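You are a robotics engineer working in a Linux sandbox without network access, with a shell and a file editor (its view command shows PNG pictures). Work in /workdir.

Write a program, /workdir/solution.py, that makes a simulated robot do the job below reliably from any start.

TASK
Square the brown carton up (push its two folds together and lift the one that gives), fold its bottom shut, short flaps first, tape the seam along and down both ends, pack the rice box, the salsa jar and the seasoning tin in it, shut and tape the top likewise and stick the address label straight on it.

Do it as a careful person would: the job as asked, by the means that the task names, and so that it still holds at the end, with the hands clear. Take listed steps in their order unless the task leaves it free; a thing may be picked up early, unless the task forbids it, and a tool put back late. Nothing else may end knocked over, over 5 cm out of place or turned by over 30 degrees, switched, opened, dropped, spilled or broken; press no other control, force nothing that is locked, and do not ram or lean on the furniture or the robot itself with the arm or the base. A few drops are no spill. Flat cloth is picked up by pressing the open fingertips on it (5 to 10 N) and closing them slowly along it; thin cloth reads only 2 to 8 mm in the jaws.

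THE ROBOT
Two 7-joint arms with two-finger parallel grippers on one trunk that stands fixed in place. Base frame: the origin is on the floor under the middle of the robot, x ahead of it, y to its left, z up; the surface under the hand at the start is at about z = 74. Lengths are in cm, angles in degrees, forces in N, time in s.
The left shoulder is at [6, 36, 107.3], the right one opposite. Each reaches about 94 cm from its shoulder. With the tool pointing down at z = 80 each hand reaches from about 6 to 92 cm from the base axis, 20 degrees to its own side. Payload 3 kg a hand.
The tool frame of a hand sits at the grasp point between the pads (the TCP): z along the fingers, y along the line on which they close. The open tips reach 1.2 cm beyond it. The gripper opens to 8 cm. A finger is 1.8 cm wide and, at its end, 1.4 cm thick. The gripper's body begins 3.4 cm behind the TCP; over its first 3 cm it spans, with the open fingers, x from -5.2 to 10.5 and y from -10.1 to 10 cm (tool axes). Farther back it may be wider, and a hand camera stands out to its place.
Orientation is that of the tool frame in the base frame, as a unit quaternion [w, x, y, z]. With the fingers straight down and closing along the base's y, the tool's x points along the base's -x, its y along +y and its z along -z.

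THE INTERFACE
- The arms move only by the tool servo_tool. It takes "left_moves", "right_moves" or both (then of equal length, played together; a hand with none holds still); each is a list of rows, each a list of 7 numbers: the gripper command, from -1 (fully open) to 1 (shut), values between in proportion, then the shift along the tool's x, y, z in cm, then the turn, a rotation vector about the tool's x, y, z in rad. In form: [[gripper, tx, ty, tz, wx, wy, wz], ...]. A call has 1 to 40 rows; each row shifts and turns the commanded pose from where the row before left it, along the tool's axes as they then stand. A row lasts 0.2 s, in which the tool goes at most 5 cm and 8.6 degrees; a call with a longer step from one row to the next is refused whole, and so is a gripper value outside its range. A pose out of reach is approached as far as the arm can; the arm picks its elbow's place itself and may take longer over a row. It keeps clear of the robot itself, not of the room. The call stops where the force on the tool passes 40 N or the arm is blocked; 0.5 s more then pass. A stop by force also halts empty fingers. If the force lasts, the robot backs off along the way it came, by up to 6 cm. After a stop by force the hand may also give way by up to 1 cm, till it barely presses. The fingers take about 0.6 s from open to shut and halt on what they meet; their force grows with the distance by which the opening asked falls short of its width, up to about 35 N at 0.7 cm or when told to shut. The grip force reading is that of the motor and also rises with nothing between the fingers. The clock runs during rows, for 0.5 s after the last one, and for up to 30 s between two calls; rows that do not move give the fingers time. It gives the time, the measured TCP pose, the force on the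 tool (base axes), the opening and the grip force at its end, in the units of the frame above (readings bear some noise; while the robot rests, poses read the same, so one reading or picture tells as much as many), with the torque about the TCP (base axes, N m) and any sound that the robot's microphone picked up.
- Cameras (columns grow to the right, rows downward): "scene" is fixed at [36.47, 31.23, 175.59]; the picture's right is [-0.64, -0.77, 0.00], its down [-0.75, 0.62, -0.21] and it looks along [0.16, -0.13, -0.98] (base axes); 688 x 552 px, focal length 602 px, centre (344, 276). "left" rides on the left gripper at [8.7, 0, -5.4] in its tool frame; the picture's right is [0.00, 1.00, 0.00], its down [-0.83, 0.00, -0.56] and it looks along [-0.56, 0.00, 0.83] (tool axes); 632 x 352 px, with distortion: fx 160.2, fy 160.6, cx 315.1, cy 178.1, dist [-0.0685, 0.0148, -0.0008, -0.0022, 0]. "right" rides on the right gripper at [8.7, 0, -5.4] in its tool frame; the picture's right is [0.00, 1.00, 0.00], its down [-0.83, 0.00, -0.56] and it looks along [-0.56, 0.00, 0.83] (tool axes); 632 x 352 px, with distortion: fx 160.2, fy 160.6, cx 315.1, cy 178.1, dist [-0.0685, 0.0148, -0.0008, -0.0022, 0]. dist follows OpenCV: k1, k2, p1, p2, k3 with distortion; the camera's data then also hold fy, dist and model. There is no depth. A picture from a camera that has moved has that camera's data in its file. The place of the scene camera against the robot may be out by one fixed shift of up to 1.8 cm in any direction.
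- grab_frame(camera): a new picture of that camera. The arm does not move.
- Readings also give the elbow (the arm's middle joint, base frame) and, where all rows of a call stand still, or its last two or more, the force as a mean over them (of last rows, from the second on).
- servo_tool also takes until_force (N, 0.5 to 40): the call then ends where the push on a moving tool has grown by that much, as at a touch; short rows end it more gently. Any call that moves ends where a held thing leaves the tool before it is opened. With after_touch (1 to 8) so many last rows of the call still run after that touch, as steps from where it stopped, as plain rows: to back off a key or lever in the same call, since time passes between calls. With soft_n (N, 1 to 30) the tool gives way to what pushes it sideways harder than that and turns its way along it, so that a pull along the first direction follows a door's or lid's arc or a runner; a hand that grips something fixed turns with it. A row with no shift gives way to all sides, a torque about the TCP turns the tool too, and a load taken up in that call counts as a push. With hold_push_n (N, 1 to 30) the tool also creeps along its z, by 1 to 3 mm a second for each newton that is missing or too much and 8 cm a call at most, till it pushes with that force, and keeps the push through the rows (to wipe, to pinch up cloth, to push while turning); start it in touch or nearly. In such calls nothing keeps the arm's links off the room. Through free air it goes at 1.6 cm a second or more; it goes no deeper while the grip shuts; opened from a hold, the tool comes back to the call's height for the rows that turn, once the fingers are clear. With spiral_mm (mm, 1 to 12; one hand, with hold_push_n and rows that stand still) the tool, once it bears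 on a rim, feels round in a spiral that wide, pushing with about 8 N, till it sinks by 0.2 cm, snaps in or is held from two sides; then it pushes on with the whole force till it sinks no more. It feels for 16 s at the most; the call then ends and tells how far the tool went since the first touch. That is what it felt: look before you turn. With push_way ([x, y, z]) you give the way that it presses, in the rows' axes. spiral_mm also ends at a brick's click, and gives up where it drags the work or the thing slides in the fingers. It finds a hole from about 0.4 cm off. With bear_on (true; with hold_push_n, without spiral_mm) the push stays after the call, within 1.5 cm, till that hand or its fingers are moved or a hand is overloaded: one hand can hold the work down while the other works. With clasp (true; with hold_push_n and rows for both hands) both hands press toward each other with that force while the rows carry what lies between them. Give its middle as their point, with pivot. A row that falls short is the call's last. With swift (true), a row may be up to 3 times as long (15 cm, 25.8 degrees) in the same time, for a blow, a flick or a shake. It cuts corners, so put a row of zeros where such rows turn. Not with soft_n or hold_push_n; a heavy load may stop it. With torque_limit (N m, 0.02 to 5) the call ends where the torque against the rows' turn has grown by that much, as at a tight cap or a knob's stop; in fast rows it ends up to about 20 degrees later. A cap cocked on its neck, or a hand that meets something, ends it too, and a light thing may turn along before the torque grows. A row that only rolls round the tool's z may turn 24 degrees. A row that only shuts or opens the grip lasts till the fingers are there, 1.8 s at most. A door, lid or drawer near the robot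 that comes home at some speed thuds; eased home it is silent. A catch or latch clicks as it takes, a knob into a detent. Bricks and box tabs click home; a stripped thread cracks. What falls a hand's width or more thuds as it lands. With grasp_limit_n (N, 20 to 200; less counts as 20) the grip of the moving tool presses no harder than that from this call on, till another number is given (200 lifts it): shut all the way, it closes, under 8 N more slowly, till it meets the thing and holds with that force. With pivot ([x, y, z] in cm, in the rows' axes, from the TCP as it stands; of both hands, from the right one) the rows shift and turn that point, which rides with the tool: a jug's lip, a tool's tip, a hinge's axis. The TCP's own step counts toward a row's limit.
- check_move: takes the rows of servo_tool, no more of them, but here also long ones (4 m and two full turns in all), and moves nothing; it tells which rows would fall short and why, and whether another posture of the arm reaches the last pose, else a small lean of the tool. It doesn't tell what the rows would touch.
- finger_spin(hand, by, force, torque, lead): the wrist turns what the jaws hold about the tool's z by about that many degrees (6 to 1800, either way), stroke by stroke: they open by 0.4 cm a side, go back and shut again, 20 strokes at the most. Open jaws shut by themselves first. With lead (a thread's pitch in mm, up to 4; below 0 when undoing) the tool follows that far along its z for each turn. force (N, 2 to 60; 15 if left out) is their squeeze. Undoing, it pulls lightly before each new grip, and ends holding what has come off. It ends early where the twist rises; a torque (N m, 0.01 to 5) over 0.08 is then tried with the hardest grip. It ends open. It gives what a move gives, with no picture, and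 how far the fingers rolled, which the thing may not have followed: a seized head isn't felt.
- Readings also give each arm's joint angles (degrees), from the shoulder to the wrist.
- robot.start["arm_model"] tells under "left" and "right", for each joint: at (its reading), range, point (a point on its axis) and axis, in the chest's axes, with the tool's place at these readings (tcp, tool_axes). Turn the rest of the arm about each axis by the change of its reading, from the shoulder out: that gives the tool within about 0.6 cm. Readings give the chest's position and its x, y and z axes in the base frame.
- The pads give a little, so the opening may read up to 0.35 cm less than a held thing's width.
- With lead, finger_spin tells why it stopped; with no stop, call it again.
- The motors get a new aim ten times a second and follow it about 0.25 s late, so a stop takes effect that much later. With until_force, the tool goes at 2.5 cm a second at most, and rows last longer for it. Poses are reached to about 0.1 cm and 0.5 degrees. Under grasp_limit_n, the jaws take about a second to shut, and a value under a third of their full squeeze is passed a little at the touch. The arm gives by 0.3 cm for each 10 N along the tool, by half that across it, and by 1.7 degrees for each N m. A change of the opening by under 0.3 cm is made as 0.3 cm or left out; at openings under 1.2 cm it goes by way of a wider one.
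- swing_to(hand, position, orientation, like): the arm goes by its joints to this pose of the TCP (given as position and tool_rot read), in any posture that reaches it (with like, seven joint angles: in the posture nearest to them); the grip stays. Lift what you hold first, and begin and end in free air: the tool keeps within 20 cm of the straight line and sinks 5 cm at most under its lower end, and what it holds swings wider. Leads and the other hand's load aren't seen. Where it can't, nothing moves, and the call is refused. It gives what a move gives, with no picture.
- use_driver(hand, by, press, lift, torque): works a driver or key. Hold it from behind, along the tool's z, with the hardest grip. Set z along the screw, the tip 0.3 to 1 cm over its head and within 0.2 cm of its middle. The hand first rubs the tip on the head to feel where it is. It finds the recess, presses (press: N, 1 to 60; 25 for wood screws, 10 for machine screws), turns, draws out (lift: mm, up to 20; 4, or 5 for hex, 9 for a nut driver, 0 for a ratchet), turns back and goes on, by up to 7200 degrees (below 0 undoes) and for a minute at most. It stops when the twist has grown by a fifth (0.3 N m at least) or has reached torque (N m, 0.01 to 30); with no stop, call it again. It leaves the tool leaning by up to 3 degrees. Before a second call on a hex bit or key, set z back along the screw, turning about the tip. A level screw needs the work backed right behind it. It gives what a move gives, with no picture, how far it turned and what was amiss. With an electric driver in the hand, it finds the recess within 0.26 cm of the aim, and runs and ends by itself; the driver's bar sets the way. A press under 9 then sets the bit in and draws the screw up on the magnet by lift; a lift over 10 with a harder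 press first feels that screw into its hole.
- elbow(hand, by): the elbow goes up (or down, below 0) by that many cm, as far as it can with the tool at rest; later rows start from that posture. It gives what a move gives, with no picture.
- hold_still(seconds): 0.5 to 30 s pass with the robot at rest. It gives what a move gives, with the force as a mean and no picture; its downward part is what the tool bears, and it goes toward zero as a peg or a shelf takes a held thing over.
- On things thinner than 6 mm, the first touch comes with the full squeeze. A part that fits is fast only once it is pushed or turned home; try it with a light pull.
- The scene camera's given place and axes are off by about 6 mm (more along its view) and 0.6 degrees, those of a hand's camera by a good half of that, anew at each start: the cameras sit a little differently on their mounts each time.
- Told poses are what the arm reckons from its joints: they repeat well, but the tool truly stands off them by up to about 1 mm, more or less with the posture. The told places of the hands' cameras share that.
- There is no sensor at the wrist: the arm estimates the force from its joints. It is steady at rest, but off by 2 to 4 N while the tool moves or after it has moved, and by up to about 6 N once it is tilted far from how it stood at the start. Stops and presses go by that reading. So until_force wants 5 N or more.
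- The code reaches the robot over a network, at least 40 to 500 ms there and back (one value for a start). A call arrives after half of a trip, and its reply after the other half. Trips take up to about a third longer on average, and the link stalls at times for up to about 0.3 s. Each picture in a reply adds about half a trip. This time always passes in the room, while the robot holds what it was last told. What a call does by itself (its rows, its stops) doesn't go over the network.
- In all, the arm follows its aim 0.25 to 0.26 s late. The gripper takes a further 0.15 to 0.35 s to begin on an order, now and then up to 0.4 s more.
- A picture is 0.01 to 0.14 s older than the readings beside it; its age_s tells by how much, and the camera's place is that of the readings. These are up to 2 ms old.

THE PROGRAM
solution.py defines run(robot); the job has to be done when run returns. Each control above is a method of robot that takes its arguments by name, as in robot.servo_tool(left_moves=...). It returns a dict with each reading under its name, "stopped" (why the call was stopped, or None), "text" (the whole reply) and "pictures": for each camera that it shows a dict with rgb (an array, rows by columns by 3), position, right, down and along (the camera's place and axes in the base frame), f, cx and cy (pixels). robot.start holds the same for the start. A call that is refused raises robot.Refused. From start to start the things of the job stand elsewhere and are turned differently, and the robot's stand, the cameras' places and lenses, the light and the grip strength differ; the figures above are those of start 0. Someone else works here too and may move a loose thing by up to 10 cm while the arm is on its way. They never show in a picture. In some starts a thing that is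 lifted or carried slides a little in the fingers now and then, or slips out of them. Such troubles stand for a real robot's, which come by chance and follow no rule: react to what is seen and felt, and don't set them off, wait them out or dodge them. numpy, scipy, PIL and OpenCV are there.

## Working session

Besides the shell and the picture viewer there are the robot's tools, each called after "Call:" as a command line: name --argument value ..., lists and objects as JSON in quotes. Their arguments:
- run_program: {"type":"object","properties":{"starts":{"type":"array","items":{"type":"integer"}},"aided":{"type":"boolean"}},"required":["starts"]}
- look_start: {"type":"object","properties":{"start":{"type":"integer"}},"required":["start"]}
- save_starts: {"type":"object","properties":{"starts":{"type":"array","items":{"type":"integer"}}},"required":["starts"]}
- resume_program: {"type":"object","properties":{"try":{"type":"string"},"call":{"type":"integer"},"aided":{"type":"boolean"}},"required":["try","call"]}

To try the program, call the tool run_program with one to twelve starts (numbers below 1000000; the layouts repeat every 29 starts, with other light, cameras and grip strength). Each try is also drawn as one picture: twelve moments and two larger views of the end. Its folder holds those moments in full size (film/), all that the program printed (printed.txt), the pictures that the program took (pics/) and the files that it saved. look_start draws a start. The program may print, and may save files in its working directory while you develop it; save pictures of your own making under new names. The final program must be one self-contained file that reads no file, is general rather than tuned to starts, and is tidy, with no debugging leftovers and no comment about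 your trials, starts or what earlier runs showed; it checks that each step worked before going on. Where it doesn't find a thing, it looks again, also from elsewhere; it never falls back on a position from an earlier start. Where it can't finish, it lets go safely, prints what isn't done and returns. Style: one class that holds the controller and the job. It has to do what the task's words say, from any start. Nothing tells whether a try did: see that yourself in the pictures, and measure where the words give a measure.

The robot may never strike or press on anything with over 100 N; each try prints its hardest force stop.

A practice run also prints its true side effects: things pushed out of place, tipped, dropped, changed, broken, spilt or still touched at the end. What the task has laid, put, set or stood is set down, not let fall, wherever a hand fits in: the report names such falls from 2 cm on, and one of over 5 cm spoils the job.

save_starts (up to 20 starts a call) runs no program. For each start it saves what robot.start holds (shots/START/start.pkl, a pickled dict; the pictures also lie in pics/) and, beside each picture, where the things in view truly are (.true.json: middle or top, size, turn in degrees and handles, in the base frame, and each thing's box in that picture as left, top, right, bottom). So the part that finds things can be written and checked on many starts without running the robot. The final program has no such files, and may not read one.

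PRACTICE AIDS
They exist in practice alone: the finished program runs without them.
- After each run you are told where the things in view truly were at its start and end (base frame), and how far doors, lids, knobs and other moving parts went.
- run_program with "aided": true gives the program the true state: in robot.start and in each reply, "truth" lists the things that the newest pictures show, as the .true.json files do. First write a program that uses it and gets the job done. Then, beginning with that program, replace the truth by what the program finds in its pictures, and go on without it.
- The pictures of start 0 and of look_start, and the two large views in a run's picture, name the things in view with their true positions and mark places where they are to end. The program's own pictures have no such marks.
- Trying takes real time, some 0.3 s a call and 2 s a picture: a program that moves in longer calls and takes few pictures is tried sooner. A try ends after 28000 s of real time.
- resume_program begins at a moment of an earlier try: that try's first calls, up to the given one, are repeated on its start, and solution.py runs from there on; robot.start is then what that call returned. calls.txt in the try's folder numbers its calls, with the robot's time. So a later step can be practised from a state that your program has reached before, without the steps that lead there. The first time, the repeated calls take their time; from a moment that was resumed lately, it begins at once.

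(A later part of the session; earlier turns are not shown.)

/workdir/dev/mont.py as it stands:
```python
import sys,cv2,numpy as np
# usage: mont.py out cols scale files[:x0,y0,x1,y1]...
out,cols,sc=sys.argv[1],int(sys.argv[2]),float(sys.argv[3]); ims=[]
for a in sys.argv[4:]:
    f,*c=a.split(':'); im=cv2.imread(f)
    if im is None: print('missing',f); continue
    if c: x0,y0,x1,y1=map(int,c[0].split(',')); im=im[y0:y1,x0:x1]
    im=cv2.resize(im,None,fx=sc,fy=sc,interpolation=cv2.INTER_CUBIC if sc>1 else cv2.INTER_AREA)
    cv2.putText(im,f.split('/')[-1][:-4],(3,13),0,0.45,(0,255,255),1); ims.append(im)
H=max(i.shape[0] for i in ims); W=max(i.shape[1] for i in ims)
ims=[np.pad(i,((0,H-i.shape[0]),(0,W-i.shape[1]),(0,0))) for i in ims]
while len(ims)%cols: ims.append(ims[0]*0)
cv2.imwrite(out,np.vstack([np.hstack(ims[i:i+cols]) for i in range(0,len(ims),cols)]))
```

```bash
cd /workdir; ls; cat dev/base.py; cat dev/plan.py
```

```text
dev
pics
runs
shots
solution.py
start0
import numpy as np, cv2, time, pickle, json
from scipy.spatial.transform import Rotation as Rot
np.set_printoptions(precision=2, suppress=True, linewidth=160)
X,Y,Z=np.eye(3)
def unit(v):
    v=np.asarray(v,float); return v/np.linalg.norm(v)
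def rot(axis,deg): return Rot.from_rotvec(unit(axis)*np.radians(deg)).as_matrix()
def frame(z,x=None,y=None):
    z=unit(z)
    if x is not None:
        x=unit(np.asarray(x,float)-np.dot(x,z)*z); y=np.cross(z,x)
    else:
        y=unit(np.asarray(y,float)-np.dot(y,z)*z); x=np.cross(y,z)
    return np.column_stack([x,y,z])
DOWN=frame(-Z,x=-X)
def down(yaw=0): return rot(Z,yaw)@DOWN
def V(*a): return np.array(a,float)
def extra(rep):
    known=('position','tool_rot','force','wrist_torque','grip_width','joint angles','elbow','axes','time','z of')
    return [l for l in rep['text'].split('\n') if not l.split(':')[0].endswith(known)]
class Base:
    fatal=True
    def __init__(s,robot):
        s.r=robot; s.last=robot.start; s.truth={}
        s.g={}
        for h in('left','right'):
            w=robot.start[h+'_grip_width']; s.g[h]=-1.0 if w>7.8 else 1.0
        s.note(robot.start); s.cmd={h:(s.pos(h),s.ori(h)) for h in('left','right')}
    def note(s,rep):
        if 'left_position' in rep: s.last=rep
        for l in rep.get('text','').split('\n'):
            if l.startswith('heard'): print('   >>',l,'t',rep.get('time'))
        tr=rep.get('truth')
        if tr:
            if isinstance(tr,dict): tr=tr.get('things',tr)
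            for t in tr: s.truth[t['name']]=t
        return rep
    def pos(s,h): return np.array(s.last[h+'_position'],float)
    def ori(s,h):
        w,x,y,z=s.last[h+'_tool_rot']; return Rot.from_quat([x,y,z,w]).as_matrix()
    def force(s,h): return np.array(s.last[h+'_force'],float)
    def width(s,h): return s.last[h+'_grip_width']
    def path(s,plans,v=3.0,w=7.0,hold=0,**kw):
        """plans: hand -> list of (p,R,g) waypoints, the same number for each hand"""
        cur={h:s.cmd[h] for h in plans}; rows={h:[] for h in plans}
        n_wp=len(next(iter(plans.values())))
        for i in range(n_wp):
            n=1; tg={}
            for h in plans:
                wp=plans[h][i]; p0,R0=cur[h]
                p=p0 if wp[0] is None else np.asarray(wp[0],float); R=R0 if len(wp)<2 or wp[1] is None else wp[1]
                if len(wp)>2 and wp[2] is not None: s.g[h]=wp[2]
                rv=Rot.from_matrix(R0.T@R).as_rotvec(); tg[h]=(p,R,rv)
                n=max(n,int(np.ceil(np.linalg.norm(p-p0)/v-1e-6)),int(np.ceil(np.degrees(np.linalg.norm(rv))/w-1e-6)))
            for h in plans:
                p,R,rv=tg[h]; p0,R0=cur[h]
                for k in range(n):
                    Rk=R0@Rot.from_rotvec(rv*k/n).as_matrix()
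                    rows[h].append([float(s.g[h]),*map(float,Rk.T@(p-p0)/n),*map(float,rv/n)])
                cur[h]=(p,R)
        for h in plans: rows[h]+=[[float(s.g[h]),0,0,0,0,0,0]]*hold
        N=len(next(iter(rows.values())))
        for a in range(0,N,40):
            rep=s.note(s.r.servo_tool(**{h+'_moves':rows[h][a:a+40] for h in plans},**kw))
            if rep['stopped']: break
        for h in plans:
            s.cmd[h]=cur[h] if not rep['stopped'] and not kw.get('hold_push_n') and not kw.get('soft_n') else (s.pos(h),s.ori(h))
            if np.linalg.norm(s.cmd[h][0]-s.pos(h))>1.5:
                print('  !! short',h,s.cmd[h][0],s.pos(h),s.last[h+'_joint angles'],extra(rep)); s.cmd[h]=(s.pos(h),s.ori(h))
                if s.fatal: raise SystemExit
        if rep['stopped'] and s.fatal and not kw.get('until_force'):
            s.st('STOP'); print(rep['stopped']); s.snap('scene','stop'); raise SystemExit
        return rep
    def go(s,h,p=None,R=None,g=None,**kw): return s.path({h:[(p,R,g)]},**kw)
    def both(s,L,Rr,**kw): return s.path({'left':[L],'right':[Rr]},**kw)
    def grip(s,h,g,**kw): return s.go(h,None,None,g,hold=3,**kw)
    def snap(s,cam,name=None):
        rep=s.note(s.r.grab_frame(camera=cam)); pic=rep['pictures'][cam]
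        if name:
            cv2.imwrite(name+'.png',pic['rgb'][:,:,::-1]); pickle.dump((pic,rep.get('truth')),open(name+'.pkl','wb'))
        return pic
    def st(s,tag=''):
        L=s.last
        print(tag,'t=%.1f'%L['time'],*[f"| {h[0]} {s.pos(h)} F{s.force(h)} w{L[h+'_grip_width']} g{L[h+'_finger_force']}" for h in('left','right')],(L.get('stopped') or '')[:75],L.get('heard') or '')
    def lookat(s,h,target,along,dist,xhint=None,**kw):
        along=unit(along)
        al=unit([-0.5627,0,0.8266]); dn=unit([-0.8266,0,-0.5627])
        Ct=np.column_stack([[0,1,0],dn,al])
        d=unit(np.asarray(xhint,float)-np.dot(xhint,along)*along)
        Cw=np.column_stack([np.cross(d,along),d,along])
        R=Cw@Ct.T
        p=np.asarray(target)-along*dist-R@V(8.7,0,-5.4)
        return p,R
def project(pic,P):
    P=np.asarray(P,float); d=P-pic['position']
    z=d@pic['along']; x=(d@pic['right'])/z; y=(d@pic['down'])/z
    if 'dist' in pic:
        k1,k2,p1,p2,k3=pic['dist']; r2=x*x+y*y; k=1+k1*r2+k2*r2*r2+k3*r2**3
        x,y=x*k+2*p1*x*y+p2*(r2+2*x*x), y*k+p1*(r2+2*y*y)+2*p2*x*y
    return np.stack([pic['cx']+pic['f']*x,pic['cy']+pic.get('fy',pic['f'])*y],-1)
def ray(pic,uv):
    uv=np.asarray(uv,float); x=(uv[...,0]-pic['cx'])/pic['f']; y=(uv[...,1]-pic['cy'])/pic.get('fy',pic['f'])
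    if 'dist' in pic:
        k1,k2,p1,p2,k3=pic['dist']; x0,y0=x,y
        for _ in range(30):
            r2=x*x+y*y; k=1+k1*r2+k2*r2*r2+k3*r2**3
            x,y=(x0-2*p1*x*y-p2*(r2+2*x*x))/k,(y0-p1*(r2+2*y*y)-2*p2*x*y)/k
    return x[...,None]*pic['right']+y[...,None]*pic['down']+pic['along']
def rectify(pic,o,ex,ey,xr,yr,s,grid=1):
    xs=np.arange(xr[0],xr[1],1/s); ys=np.arange(yr[1],yr[0],-1/s)
    P=np.asarray(o)+xs[None,:,None]*np.asarray(ex)+ys[:,None,None]*np.asarray(ey)
    uv=project(pic,P).astype(np.float32)
    im=cv2.remap(pic['rgb'][:,:,::-1].copy(),uv[...,0],uv[...,1],cv2.INTER_CUBIC)
    im=np.clip(im*1.5,0,255).astype(np.uint8)
    if grid:
        for x in np.arange(np.ceil(xr[0]/grid)*grid,xr[1],grid):
            for y in np.arange(np.ceil(yr[0]/grid)*grid,yr[1],grid):
                cv2.circle(im,(int((x-xr[0])*s),int((yr[1]-y)*s)),1,(0,255,0) if (x%5==0 and y%5==0) else (255,255,0),-1)
            if x%(2*grid)==0: cv2.putText(im,'%g'%x,(int((x-xr[0])*s)-4,10),0,0.35,(0,255,255),1)
        for y in np.arange(np.ceil(yr[0]/grid)*grid,yr[1],grid):
            if y%(2*grid)==0: cv2.putText(im,'%g'%y,(0,int((yr[1]-y)*s)+4),0,0.35,(0,255,255),1)
    return im
def load(f): return pickle.load(open(f+'.pkl','rb'))[0]
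def carton(b,tag=''):
    tr={t['name']:t for t in b.last.get('truth',[])}
    o=''
    for n,t in sorted(tr.items()):
        if 'carton' in n and 'now' in t:
            k=''.join(w[:2] if i==0 else w[0].upper() for i,w in enumerate(n.split()[2:4])); o+=f" {k}{t['now']:.0f}"
    t=tr.get('brown carton')
    if t: o+=f" | {t['centre']} y{t['yaw']} t{t['tilt']}"
    print('   ',tag,o)
Base.carton=carton
from base import *
def rots(a,t):
    """batch of rotations by t (N) about the unit axis a"""
    K=np.array([[0,-a[2],a[1]],[a[2],0,-a[0]],[-a[1],a[0],0]])
    return np.eye(3)+np.sin(t)[:,None,None]*K+(1-np.cos(t))[:,None,None]*(K@K)
HAND=np.array([(0,y,-7.3,3.6) for y in(-7,-3.5,0,3.5,7)]+[(-3.4,0,-6.5,2.2),(8.7,0,-6.8,2.4),(5,0,-9,2.0),(0,0,-14,4.6),(0,0,-20,5.0)])
class Kin:
    def __init__(s,start,h):
        m=start['arm_model'][h]; c=np.array(start['chest position']); A=np.array(start['chest axes']).T
        s.h=h; s.q0=np.array(m['at']); s.lim=np.array(m['range']); s.pt=np.array(m['point'])@A.T+c
        s.ax=np.array([unit(A@a) for a in m['axis']]); s.tcp=A@np.array(m['tcp'])+c
        s.R0=Rot.from_matrix(A@np.array(m['tool_axes']).T).as_matrix()
    def fk(s,Q):
        N=len(Q); R=np.tile(np.eye(3),(N,1,1)); t=np.zeros((N,3)); P=[];A=[]
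        for i in range(7):
            p=R@s.pt[i]+t; P.append(p); A.append(R@s.ax[i])
            R=R@rots(s.ax[i],np.radians(Q[:,i]-s.q0[i])); t=p-R@s.pt[i]
        return R@s.tcp+t,R@s.R0,np.stack(P,1),np.stack(A,1)
    def ik(s,Q,p,R,it=4):
        for k in range(it+1):
            pp,RR,P,A=s.fk(Q)
            e=np.c_[(p-pp)/100,Rot.from_matrix(R@RR.transpose(0,2,1)).as_rotvec()]
            err=np.linalg.norm(e,axis=1)
            if k==it or err.max()<1e-3: return Q,err
            J=np.concatenate([np.cross(A,pp[:,None]-P)/100,A],2)
            dq=(J@np.linalg.solve(J.transpose(0,2,1)@J+1e-4*np.eye(6),e[...,None]))[...,0]
            dq*=np.minimum(1,0.4/(np.abs(dq).max(1)+1e-9))[:,None]
            Q=np.clip(Q+np.degrees(dq),s.lim[:,0],s.lim[:,1])
    def seeds(s,p,R,n=120):
        rng=np.random.default_rng(0); lo,hi=s.lim.T
        Q=rng.uniform(lo*0.8,hi*0.9,(n,7)); Q[:,1]=rng.uniform(-60,70,n); Q[:,3]=rng.uniform(40,160,n); Q[:,0]=rng.uniform(-100,100,n); Q[:,2]=rng.uniform(-100,100,n)
        Q,err=s.ik(Q,p,R,30); return Q[err<3e-3]
    def balls(s,Q):
        p,R,P,A=s.fk(Q); out=[]
        for a,b,r,ks in((1,2,7,(0.5,0.75,1)),(3,4,6.5,(0,0.2,0.4,0.6,0.8,1))):
            out+=[np.c_[P[:,a]+(P[:,b]-P[:,a])*k,np.full(len(Q),r)] for k in ks]
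        out+=[np.c_[p+R@b[:3],np.full(len(Q),b[3])] for b in HAND]
        return np.stack(out,1)
    def follow(s,Q,poses):
        out=[];bad=np.zeros(len(Q))
        for p,R in poses:
            Q,err=s.ik(Q,p,R); bad=np.maximum(bad,err); out.append(Q)
        return np.stack(out,1),bad
    def cost(s,T,others=None):
        N,M,_=T.shape; Q=T.reshape(-1,7)
        m=np.minimum(Q-s.lim[:,0],s.lim[:,1]-Q); m[:,3]=np.minimum(Q[:,3]-22,176-Q[:,3])
        c=(np.maximum(0,1-m/25)**2).sum(1)*3
        B=s.balls(Q); side=1 if s.h=='left' else -1
        c+=np.maximum(0,1-(B[:,:9,2]-B[:,:9,3]-74).min(1)/12)**2*6
        c+=np.maximum(0,(40-side*B[:,3,1])/30)**2*0.5+np.maximum(0,(130-B[:,3,2])/25)**2*0.5
        if others is not None:
            d=np.linalg.norm(B[:,:,None,:3]-others[None,None,:,:3],axis=-1)-B[:,:,None,3]-others[None,None,:,3]
            c+=np.maximum(0,1-d.min((1,2))/10)**2*6
        return c.reshape(N,M).max(1)
    def best(s,poses,others=None,near=None):
        Q=s.seeds(*poses[0])
        if not len(Q): return None,99,None
        T,bad=s.follow(Q,poses); c=s.cost(T,others)+np.where(bad>5e-3,20+bad*100,0)
        if near is not None: c=c+np.abs(Q-near).max(1)/300
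        i=np.argmin(c); return Q[i],c[i],T[i]
def dense(ws,v=5,w=12):
    out=[ws[0][:2]]
    for wp in ws[1:]:
        p0,R0=out[-1]; p=p0 if wp[0] is None else wp[0]; R=R0 if len(wp)<2 or wp[1] is None else wp[1]
        rv=Rot.from_matrix(R0.T@R).as_rotvec(); n=int(max(1,np.ceil(np.linalg.norm(p-p0)/v),np.ceil(np.degrees(np.linalg.norm(rv))/w)))
        out+=[(p0+(p-p0)*k/n,R0@Rot.from_rotvec(rv*k/n).as_matrix()) for k in range(1,n+1)]
    return out
def quat(R):
    x,y,z,w=Rot.from_matrix(R).as_quat(); return [float(w),float(x),float(y),float(z)]
def kin(b,h):
    if not hasattr(b,'K'):
        st=b.r.start if 'arm_model' in b.r.start else pickle.load(open('/workdir/shots/28/start.pkl','rb'))
        b.K={k:Kin(st,k) for k in('left','right')}
    return b.K[h]
def joints(b,h): return np.array(b.last[h+'_joint angles'])
def swing(b,h,ws):
    """go by joints to ws[0] in the posture that suits the whole path ws"""
    o='left' if h=='right' else 'right'
    q,c,T=kin(b,h).best(dense(ws),near=joints(b,h))
    print('  swing',h,'cost %.2f'%c,q.round(0),'end',T[-1].round(0))
    b.note(b.r.swing_to(hand=h,position=list(map(float,ws[0][0])),orientation=quat(ws[0][1]),like=list(map(float,q))))
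    b.cmd[h]=(ws[0][0],ws[0][1]); print('    got',joints(b,h).round(0),b.pos(h),'t',b.last['time'],extra(b.last)[:2])
Base.swing=swing; Base.joints=joints
```

```bash
cd /workdir; cat dev/ex.py; cat solution.py; ls runs
```

```text
from base import *
def square(b,cx,y0,top=150,shift=11.5):
    g=0.0
    def W(th,psi,e,sh=0,tl=None,tr=None):
        t,p=np.radians(th),np.radians(psi); a=t-p
        H=V(cx,y0+sh,74.35)
        FL=H+23*V(0,np.cos(p),np.sin(p)); FR=H+16*V(0,-np.cos(a),np.sin(a))
        if tl is None: tl=np.interp(th-psi,[30,80],[0,45])
        if tr is None: tr=np.interp(psi,[20,70],[0,45])
        RL=rot(X,-tl)@frame(-Z,x=Y); RR=rot(X,tr)@frame(-Z,x=-Y)
        k=np.interp(th,[2,60],[0,0.3])
        pl=FL+Y*(k-e)-RL@V(-0.9,0,np.interp(psi,[0,10],[1.0,0.4])); pr=FR-Y*(k-e)-RR@V(-0.9,0,0.45)
        return (pl,RL,g),(pr,RR,g)
    l,r=W(2,0,-1.0)
    b.path({'left':[(l[0]+Z*20,l[1],g),(l[0]+Z*2,),l],'right':[(r[0]+Z*20,r[1],g),(r[0]+Z*2,),r]})
    b.both(*W(2,0,1.05),hold=2,v=0.5); b.st()
    def psi(th): return np.interp(th,[10,30,50,90,130,160],[0,6,20,37,55,68])
    def sweep(ws,tag):
        b.path({'left':[w[0] for w in ws],'right':[w[1] for w in ws]},hold=2,v=1.0); b.st(tag); b.carton()
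    def sh(t): return np.interp(t,[50,125],[0,shift])
    f=lambda ths:[W(t,psi(t),np.interp(t,[6,12,20,30,50],[1.05,.7,.4,.25,0]),sh(t)) for t in ths]
    sweep(f([4,6,9,12,16,20,25,30,35,40,45,50]),50)
    sweep(f(range(55,121,5)),120)
    sweep(f(list(range(125,top,5))+[top]),top); b.note(b.r.hold_still(seconds=25)); b.carton()
    sweep([W(t,np.interp(t,[95,top],[60,psi(top)]),0,shift,tl=45,tr=45) for t in range(125,99,-5)],100)
    sweep([W(t,p,0,shift,tl=45,tr=tr) for t,p,tr in ((97,65,42),(95,72,38),(93,80,35),(92,86,34))],92)
    l,r=b.cmd['left'][0],b.cmd['right'][0]
    b.both((l+Y*6,),(r-Y*2,),v=0.5,hold=2); b.st(); b.carton()
    b.both((l+Y*9+Z*3,),(r-Y*3+Z*14,)); b.carton(); b.snap('scene','s2')
def roll(b,c,grip_off,c2,a0=-45,a1=45,t=50,half=8.2,lift=3,sq=0.7):
    """c: carton centre now; c2: its centre after"""
    g=0.0-0.65
    def W(cc,a,d,turned):
        out=[]
        for sg in (1,-1):
            R=rot(Y,a)@rot(X,-sg*t)@frame(-Z,x=sg*Y)
            out.append((cc+rot(Y,turned)@grip_off+Y*sg*(half+d)-R@V(-0.9,0,1.2),R,g))
        return out
    def run(ws,tag,**kw):
        b.path({'left':[w[0] for w in ws],'right':[w[1] for w in ws]},hold=2,**kw); b.st(tag); b.carton()
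    run([W(c+Z*8,a0,8,0),W(c,a0,6,0)],'pre')
    run([W(c,a0,-sq,0)],'clasp',v=0.7)
    hi=max(c[2],c2[2],74+17.5)+0.5
    ws=[W(V(c[0],c[1],hi),a0,-sq,0)]
    for k in np.linspace(0,1,16)[1:]:
        cc=c+(c2-c)*k; cc[2]=hi; ws.append(W(cc,a0+(a1-a0)*k,-sq,(a1-a0)*k))
    run(ws,'turned',v=2)
    run([W(c2+Z*0.1,a1,-sq,a1-a0)],'down',v=1)
    run([W(c2+Z*0.1,a1,3,a1-a0),W(c2+Z*12,a1,5,a1-a0)],'free',v=1.5)
def both_path(b,ws,tag='',**kw):
    r=b.path({'left':[w[0] for w in ws],'right':[w[1] for w in ws]},**kw); b.st(tag); b.carton(); return r
def standup(b,c,c2,t=30):
    def W(cc,a,back,g,lean=0):
        out=[]
        for sg,dz in ((1,6.5),(-1,-4)):
            R=rot(Y,a)@rot(Y,-(90-t))@DOWN
            p=cc+rot(Y,a)@V(-12.2,sg*7.95+lean*dz,dz)-R@V(0,0,back)
            out.append((p,R,g))
        return out
    up=lambda w,d:[(x[0]+Z*d,x[1],x[2]) for x in w]
    both_path(b,[[(b.pos('left')+V(-5,3,8),),(b.pos('right')+V(-5,-3,14),)],[(c+V(-19,20,18),),(c+V(-19,-20,8),)]],'x')
    both_path(b,[W(c,0,6,-0.3,.14),W(c,0,0,-0.3,.14)],'at',v=2)
    both_path(b,[W(c,0,0,1,.14)],'grip',hold=4)
    hi=74+17.8
    ws=[W(V(c[0],c[1],hi),0,0,1)]
    for k in np.linspace(0,1,16)[1:]:
        cc=c+(c2-c)*k; cc[2]=hi; ws.append(W(cc,90*k,0,1))
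    both_path(b,ws,'turned',v=2)
    both_path(b,[W(c2+Z*0.1,90,0,1)],'down',v=1,hold=1)
    both_path(b,[W(c2+Z*0.1,90,0,0)],'open',hold=3)
    both_path(b,[up(W(c2,90,0,0),5)],'up')
def show(b,*keys):
    for t in b.last['truth']:
        if any(k in t['name'] for k in keys): print('     ',t['name'][6:],t.get('centre'),t.get('pivot'),t.get('axis'))
def fl(b,tag=''):
    tr={t['name']:t for t in b.last.get('truth',[])}
    o=' '.join(f"{n.split()[2][:2]}{n.split()[3][0].upper()}{t['now']:.0f}" for n,t in sorted(tr.items()) if 'now' in t and 'carton' in n and (abs(t['now'])>0.5 or 'bottom' in n) and 'back wall' not in n and 'right wall' not in n)
    t=tr.get('brown carton')
    print(tag,'t%.0f'%b.last['time'],'L',b.force('left'),'R',b.force('right'),o,t and (t['centre'],t['yaw'],t['tilt']),(b.last.get('stopped') or '')[:60],b.last.get('heard') or '')
def two(b,L,R,tag,v=1.5,hold=2,**kw):
    b.path({k:w for k,w in(('left',L),('right',R)) if w},v=v,hold=hold,**kw); fl(b,tag)
def shut(b,c,yaw,z0):
    """z0: height of the long flaps' hinges"""
    e=rot(Z,yaw)@X; n=rot(Z,yaw)@Y
    P=lambda x,y,h: c+e*x+n*y+Z*(z0+h+1.2)
    RL=frame(-Z,x=n); RR=frame(-Z,x=-n)
    far=lambda s,h:(P(11.65-s-4,4.0,h-0.35),RL,-1)
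    near=lambda s,h:(P(-11.65+s-5.4,-3,h-0.35),RR,-1)
    b.swing('right',[near(-2,17),near(-1,6),near(4,0)]); b.swing('left',[far(-1.5,17),far(-1,6),far(7.65,0)])
    two(b,[far(-1.5,6.8)],[near(-1.5,6.8)],'pre',v=3)
    arc=((0,7),(1.2,6.6),(2.6,5.7),(4,4),(5,2),(5.2,0))
    two(b,[far(*p) for p in arc],[near(*p) for p in arc],'mid')
    two(b,[far(5.6,0.7),far(7.65,0.7),far(7.65,0.1)],[near(5.2,-0.3)]*3,'both held')
    RR2=frame(-Z,x=e)
    rl=lambda s,h:(P(6.5,-8.2+s-5.4,h),RR2,-1)
    two(b,None,[near(3,3),near(0,10)],'off',v=3)
    two(b,None,[(P(-16,-18,10),),(P(-4,-20,12),RR2),rl(-2,10),rl(-1.2,7.4)],'pre',v=3)
    two(b,None,[rl(*p) for p in((-0.2,7.4),(1,6.4),(2,5.4))],'a')
    two(b,None,[rl(*p) for p in((3.2,4.2),(4.3,2.2),(4.6,0.25))],'right shut')
    RL2=frame(-Z,x=-e)
    ll=lambda s,h:(P(-5,8.2-s-4,h),RL2,-1)
    two(b,[(P(0,4,10),)],None,'up',v=3); b.snap('scene','a')
    two(b,[(P(-5,8,11),RL2),ll(-1.2,10),ll(-1.2,7.4)],None,'pre',v=3)
    two(b,[ll(*p) for p in((-0.2,7.4),(1,6.4),(2,5.4))],None,'a')
    two(b,[ll(*p) for p in((3.2,4.2),(4,2.2),(4.2,0.1))],None,'left shut')
    two(b,None,[rl(4.6,5),rl(-5,10)],'right off',v=3); b.snap('scene','b')
def shut2(b,c,yaw,z0):
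    e=rot(Z,yaw)@X; n=rot(Z,yaw)@Y
    def S(s,h):
        out=[]
        for sg in(1,-1):
            R=rot(Z,-10)@frame(-Z,x=sg*n); inw=-sg*e; k=np.sign(R[:,1]@inw)
            out.append((c+sg*e*(11.65-s)+Z*(z0-0.35+h)-R@V(0,5.4*k,1.2),R,-1))
        return out
    def Lg(s,h):
        out=[]
        for sg in(1,-1):
            R=rot(e,-sg*20)@frame(-Z,x=sg*n)
            out.append((c+sg*n*(8.2-s)+Z*(z0+h)-R@V(-0.9,0,1.2),R,-1))
        return out
    def mv(f,pts,tag,**kw):
        ws=[f(*p) for p in pts]; two(b,[w[0] for w in ws],[w[1] for w in ws],tag,**kw)
    for i,h in((1,'right'),(0,'left')): b.swing(h,[S(-2,17)[i],S(-2,6)[i],S(3,-4)[i],Lg(-2,10)[i],Lg(4,0)[i]])
    mv(S,[(-1.5,7)],'pre',v=3)
    mv(S,[(0,7),(1.2,6.6),(2.6,5.2),(3.6,3),(3.8,0)],'90')
    mv(S,[(3.8,-2),(3.4,-3.7)],'150')
    mv(S,[(2.7,-3.8)],'165')
    mv(S,[(3.6,-3.5),(3.8,0),(3,4),(0,12)],'rel',v=2.5)
    two(b,[(c+e*14+n*14+Z*(z0+13),),Lg(-5,12)[0]],[(c-e*14-n*14+Z*(z0+13),),Lg(-5,12)[1]],'x',v=3)
    mv(Lg,[(-1.5,7)],'pre',v=3)
    mv(Lg,[(0,7),(1.2,6.6),(2.6,5.7)],'a'); mv(Lg,[(3.6,4.5)],'b'); mv(Lg,[(4.3,2.5),(4.5,0.3)],'90')
    mv(Lg,[(4,4),(-1,9),(-8,12)],'rel',v=3)
GU=-4.0
def gun_pose(c,yaw,z0,x,h,phi,y=0):
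    """roller centre at x along the seam, h over the hinge plane"""
    e=rot(Z,yaw)@X; n=rot(Z,yaw)@Y; p=np.radians(phi)
    u=e*np.cos(p)-Z*np.sin(p); v=e*np.sin(p)+Z*np.cos(p)
    return (c+e*x+n*y+Z*(z0+h)-u*(14.2-GU)+v*3.45,frame(n,x=-u),1)
def gun_grasp(gc,gyaw):
    u=rot(Z,gyaw)@X; v=rot(Z,gyaw)@Y
    return gc+u*GU-v*1.7,frame(-Z,x=-u)
def hold_pose(c,yaw,z0,x,h,tilt=40):
    e=rot(Z,yaw)@X; n=rot(Z,yaw)@Y
    R=rot(n,-tilt)@frame(-Z,x=-e)
    return (c+e*x+Z*(z0+h)-R@V(0.9*np.sign(tilt),0,1.2),R,-1)
def ft(b,tag,h='right'):
    fl(b,tag); t=[t for t in b.last['truth'] if 'tape' in t['name']]
    print('      T',b.last[h+'_wrist_torque'],'w',b.width(h),[(x['name'],x.get('centre'),x.get('yaw'),x.get('tilt')) for x in t])
def flip(b,c,yaw,c2,sq=0.45,el0=25,el1=42):
    e=rot(Z,yaw)@X; n=rot(Z,yaw)@Y
    def W(cc,z,a,el,d):
        out=[]
        for sg in(1,-1):
            R=rot(e,sg*el)@rot(n,a)@frame(-sg*n,x=Z)
            k=-1 if a>90 else 1
            out.append((cc+Z*z+n*sg*(8.35+d)-R@V(0.75*k*np.clip(el/8,0,1),0,1.2),R,-1))
        return out
    def mv(pts,tag,**kw):
        ws=[W(*p) for p in pts]; two(b,[w[0] for w in ws],[w[1] for w in ws],tag,**kw)
    pre=[(c,107,0,el0,8),(c,87.3,0,el0,3)]
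    air=[(c,97,0,el0,-sq),(c,97,0,8,-sq),(c,97,0,0,-sq)]
    turn=[(c+(c2-c)*a/180,97,a,0,-sq) for a in range(20,181,20)]
    fin=[(c2,96,180,8,-sq),(c2,90,180,el1,-sq)]
    for i,h in((1,'right'),(0,'left')): b.swing(h,[W(*p)[i] for p in pre+air+turn+fin+[(c2,79,180,el1,0)]])
    mv(pre,'pre',v=3); mv([(c,87.3,0,el0,-sq)],'clasp',v=0.7)
    mv(air[:1],'up'); mv(air[1:],'level'); mv(turn[:4],'80');b.snap('scene','f1'); mv(turn[4:],'180'); mv(fin,'tilted')
    for z in(82,81,80.5,80): mv([(c2,z,180,el1,-sq)],z)
    mv([(c2,80,180,el1,2),(c2,100,180,el1,6)],'free'); b.snap('scene','f2')
import sys; sys.path.insert(0,'/workdir/dev')
from ex import *
from plan import *
def run(robot):
    b=Base(robot); b.g={'left':-1.0,'right':-1.0}
    c=V(56.7,8.05,0); e=rot(Z,11)@X; n=rot(Z,11)@Y
    def W(z,el,d):
        out=[]
        for sg in(1,-1):
            R=rot(e,sg*el)@frame(-sg*n,x=Z)
            out.append((c+Z*z+n*sg*(8.35+d)-R@V(0.75*np.clip(el/8,0,1),0,1.2),R,-1))
        return out
    def mv(pts,tag,**kw):
        ws=[W(*p) for p in pts]; b.path({'left':[w[0] for w in ws],'right':[w[1] for w in ws]},hold=2,**kw)
        T={t['name']:t for t in b.last['truth']}
        print(tag,b.force('left'),b.force('right'),b.width('left'),b.width('right'),[T.get('brown carton'+k,{}).get('centre') for k in('',' back wall',' left bottom flap',' right bottom flap')])
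    for el,sq in((25,0.45),(25,0.9),(0,0.6)):
        mv([(87.3,el,1.5)],'pre',v=2); mv([(87.3,el,-sq)],'clasp',v=0.7)
        for z in(88,89.5): mv([(z,el,-sq)],z,v=0.5)
        mv([(89.5,el,-sq)],'wait'); mv([(87.3,el,-sq)],'down',v=0.5)
003_start0
004_start0
005_start28
006_start28
007_start28
008_start28
009_start28
010_start28
011_start28
012_start28
013_start28
014_start28
015_start28
016_start28
017_start28
018_start28
019_start28
020_start28
021_start28
022_start28
023_start28
024_start28
025_start28
026_start28
027_start28
028_start28
029_start28
030_start28
031_start28
032_start28
033_start28
```

```bash
cd /workdir; ls runs/032_start28 runs/032_start28/film runs/033_start28; cat shots/28/pics/000_scene.true.json | head -c 5000; python dev/mont.py /tmp/m.png 3 0.75 shots/28/pics/000_scene.png shots/0/pics/000_scene.png shots/1/pics/000_scene.png shots/9/pics/000_scene.png shots/13/pics/000_scene.png shots/15/pics/000_scene.png
```

```text
runs/032_start28:
calls.txt
f1.pkl
f1.png
film
film.png
pics
printed.txt
solution.py

runs/032_start28/film:
00_217s.png
01_217s.png
02_229s.png
03_229s.png
04_241s.png
05_241s.png
06_257s.png
07_257s.png
08_257s.png
09_257s.png
10_261s.png
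11_261s.png

runs/033_start28:
calls.txt
film
film.png
printed.txt
solution.py
{"time_s": 0.0, "things": [{"name": "brown carton", "centre": [51.5, 24.0, 74.2], "size": [23.0, 10.1, 0.4], "yaw": -90.0, "tilt": 0, "foot_top_z": [74.0, 74.3]}, {"name": "rice box", "centre": [50.7, 58.5, 77.6], "size": [10.5, 4.0, 7.2], "yaw": -49.0, "tilt": 0, "foot_top_z": [74.0, 81.2], "box": [191, 424, 231, 495]}, {"name": "brown carton inside", "top": [47.0, 24.0, 82.3], "size": [21.8, 14.8], "yaw": -90.0}, {"name": "salsa jar", "centre": [41.0, -9.8, 77.5], "size": [5.4, 5.4, 7.0], "yaw": -90.0, "tilt": 0, "foot_top_z": [74.0, 81.0], "box": [497, 192, 536, 230]}, {"name": "seasoning tin", "centre": [65.2, 42.9, 77.7], "size": [5.6, 3.4, 7.4], "yaw": -22.0, "tilt": 0, "foot_top_z": [74.0, 81.4], "box": [199, 310, 237, 350]}, {"name": "address label", "centre": [62.0, 53.0, 81.5], "size": [7.6, 11.4, 0.0], "yaw": -90.0, "tilt": 0, "foot_top_z": [81.4, 81.6], "box": [143, 345, 224, 427]}, {"name": "brown carton back wall", "centre": [51.5, 8.0, 75.1], "moves": "turns", "axis": [-1.0, 0.0, 0.0], "pivot": [51.5, -3.5, 74.9], "now": 178.0, "shut_open": [90.0, 0.0], "box": [345, 186, 469, 309]}, {"name": "brown carton back bottom flap", "centre": [42.4, 8.0, 75.1], "handles": [[39.1, 4.3, 75.1]], "moves": "turns", "axis": [0.0, -1.0, 0.0], "pivot": [46.4, 8.0, 75.1], "now": 0.0, "shut_open": [90.0, 0.0], "box": [388, 222, 501, 338]}, {"name": "brown carton back top flap", "centre": [60.6, 8.0, 75.1], "handles": [[63.9, 8.0, 75.1]], "moves": "turns", "axis": [0.0, 1.0, 0.0], "pivot": [56.6, 8.0, 75.1], "now": 0.0, "shut_open": [90.0, 0.0], "box": [315, 160, 427, 271]}, {"name": "brown carton front bottom flap", "centre": [42.4, 24.0, 74.2], "handles": [[39.1, 27.7, 74.2]], "moves": "turns", "axis":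 [0.0, 1.0, 0.0], "pivot": [46.4, 24.0, 74.2], "now": 0.0, "shut_open": [90.0, 0.0], "box": [359, 309, 421, 405]}, {"name": "brown carton left wall", "centre": [51.5, 27.5, 74.8], "moves": "turns", "axis": [-1.0, 0.0, 0.0], "pivot": [51.5, 19.5, 74.9], "now": 2.0, "shut_open": [90.0, 0.0], "box": [287, 274, 385, 373]}, {"name": "brown carton left bottom flap", "centre": [42.7, 27.5, 74.8], "handles": [[39.5, 25.0, 74.9]], "moves": "turns", "axis": [0.0, -1.0, 0.03], "pivot": [46.8, 27.5, 74.8], "now": 0.0, "shut_open": [90.0, 0.0], "box": [326, 309, 417, 404]}, {"name": "label feeder", "centre": [64.6, 53.0, 77.7], "size": [12.0, 11.8, 7.5], "yaw": -90.0, "tilt": 0, "foot_top_z": [74.0, 81.5], "box": [124, 326, 228, 423]}, {"name": "brown carton front top flap", "centre": [60.6, 24.0, 74.2], "handles": [[63.9, 24.0, 74.2]], "moves": "turns", "axis": [0.0, -1.0, 0.0], "pivot": [56.6, 24.0, 74.2], "now": 0.0, "shut_open": [90.0, 0.0], "box": [255, 243, 346, 305]}, {"name": "brown carton left top flap", "centre": [60.2, 27.5, 74.8], "handles": [[63.5, 27.5, 74.8]], "moves": "turns", "axis": [0.0, 1.0, -0.03], "pivot": [56.2, 27.5, 74.8], "now": 0.0, "shut_open": [90.0, 0.0], "box": [256, 246, 346, 336]}, {"name": "red tape gun", "centre": [55.4, -18.1, 76.9], "size": [30.7, 12.5, 5.8], "yaw": 10.0, "tilt": 0, "foot_top_z": [74.0, 79.8], "handles": [[46.5, -21.4, 76.9]], "box": [427, 65, 534, 163]}]}
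```

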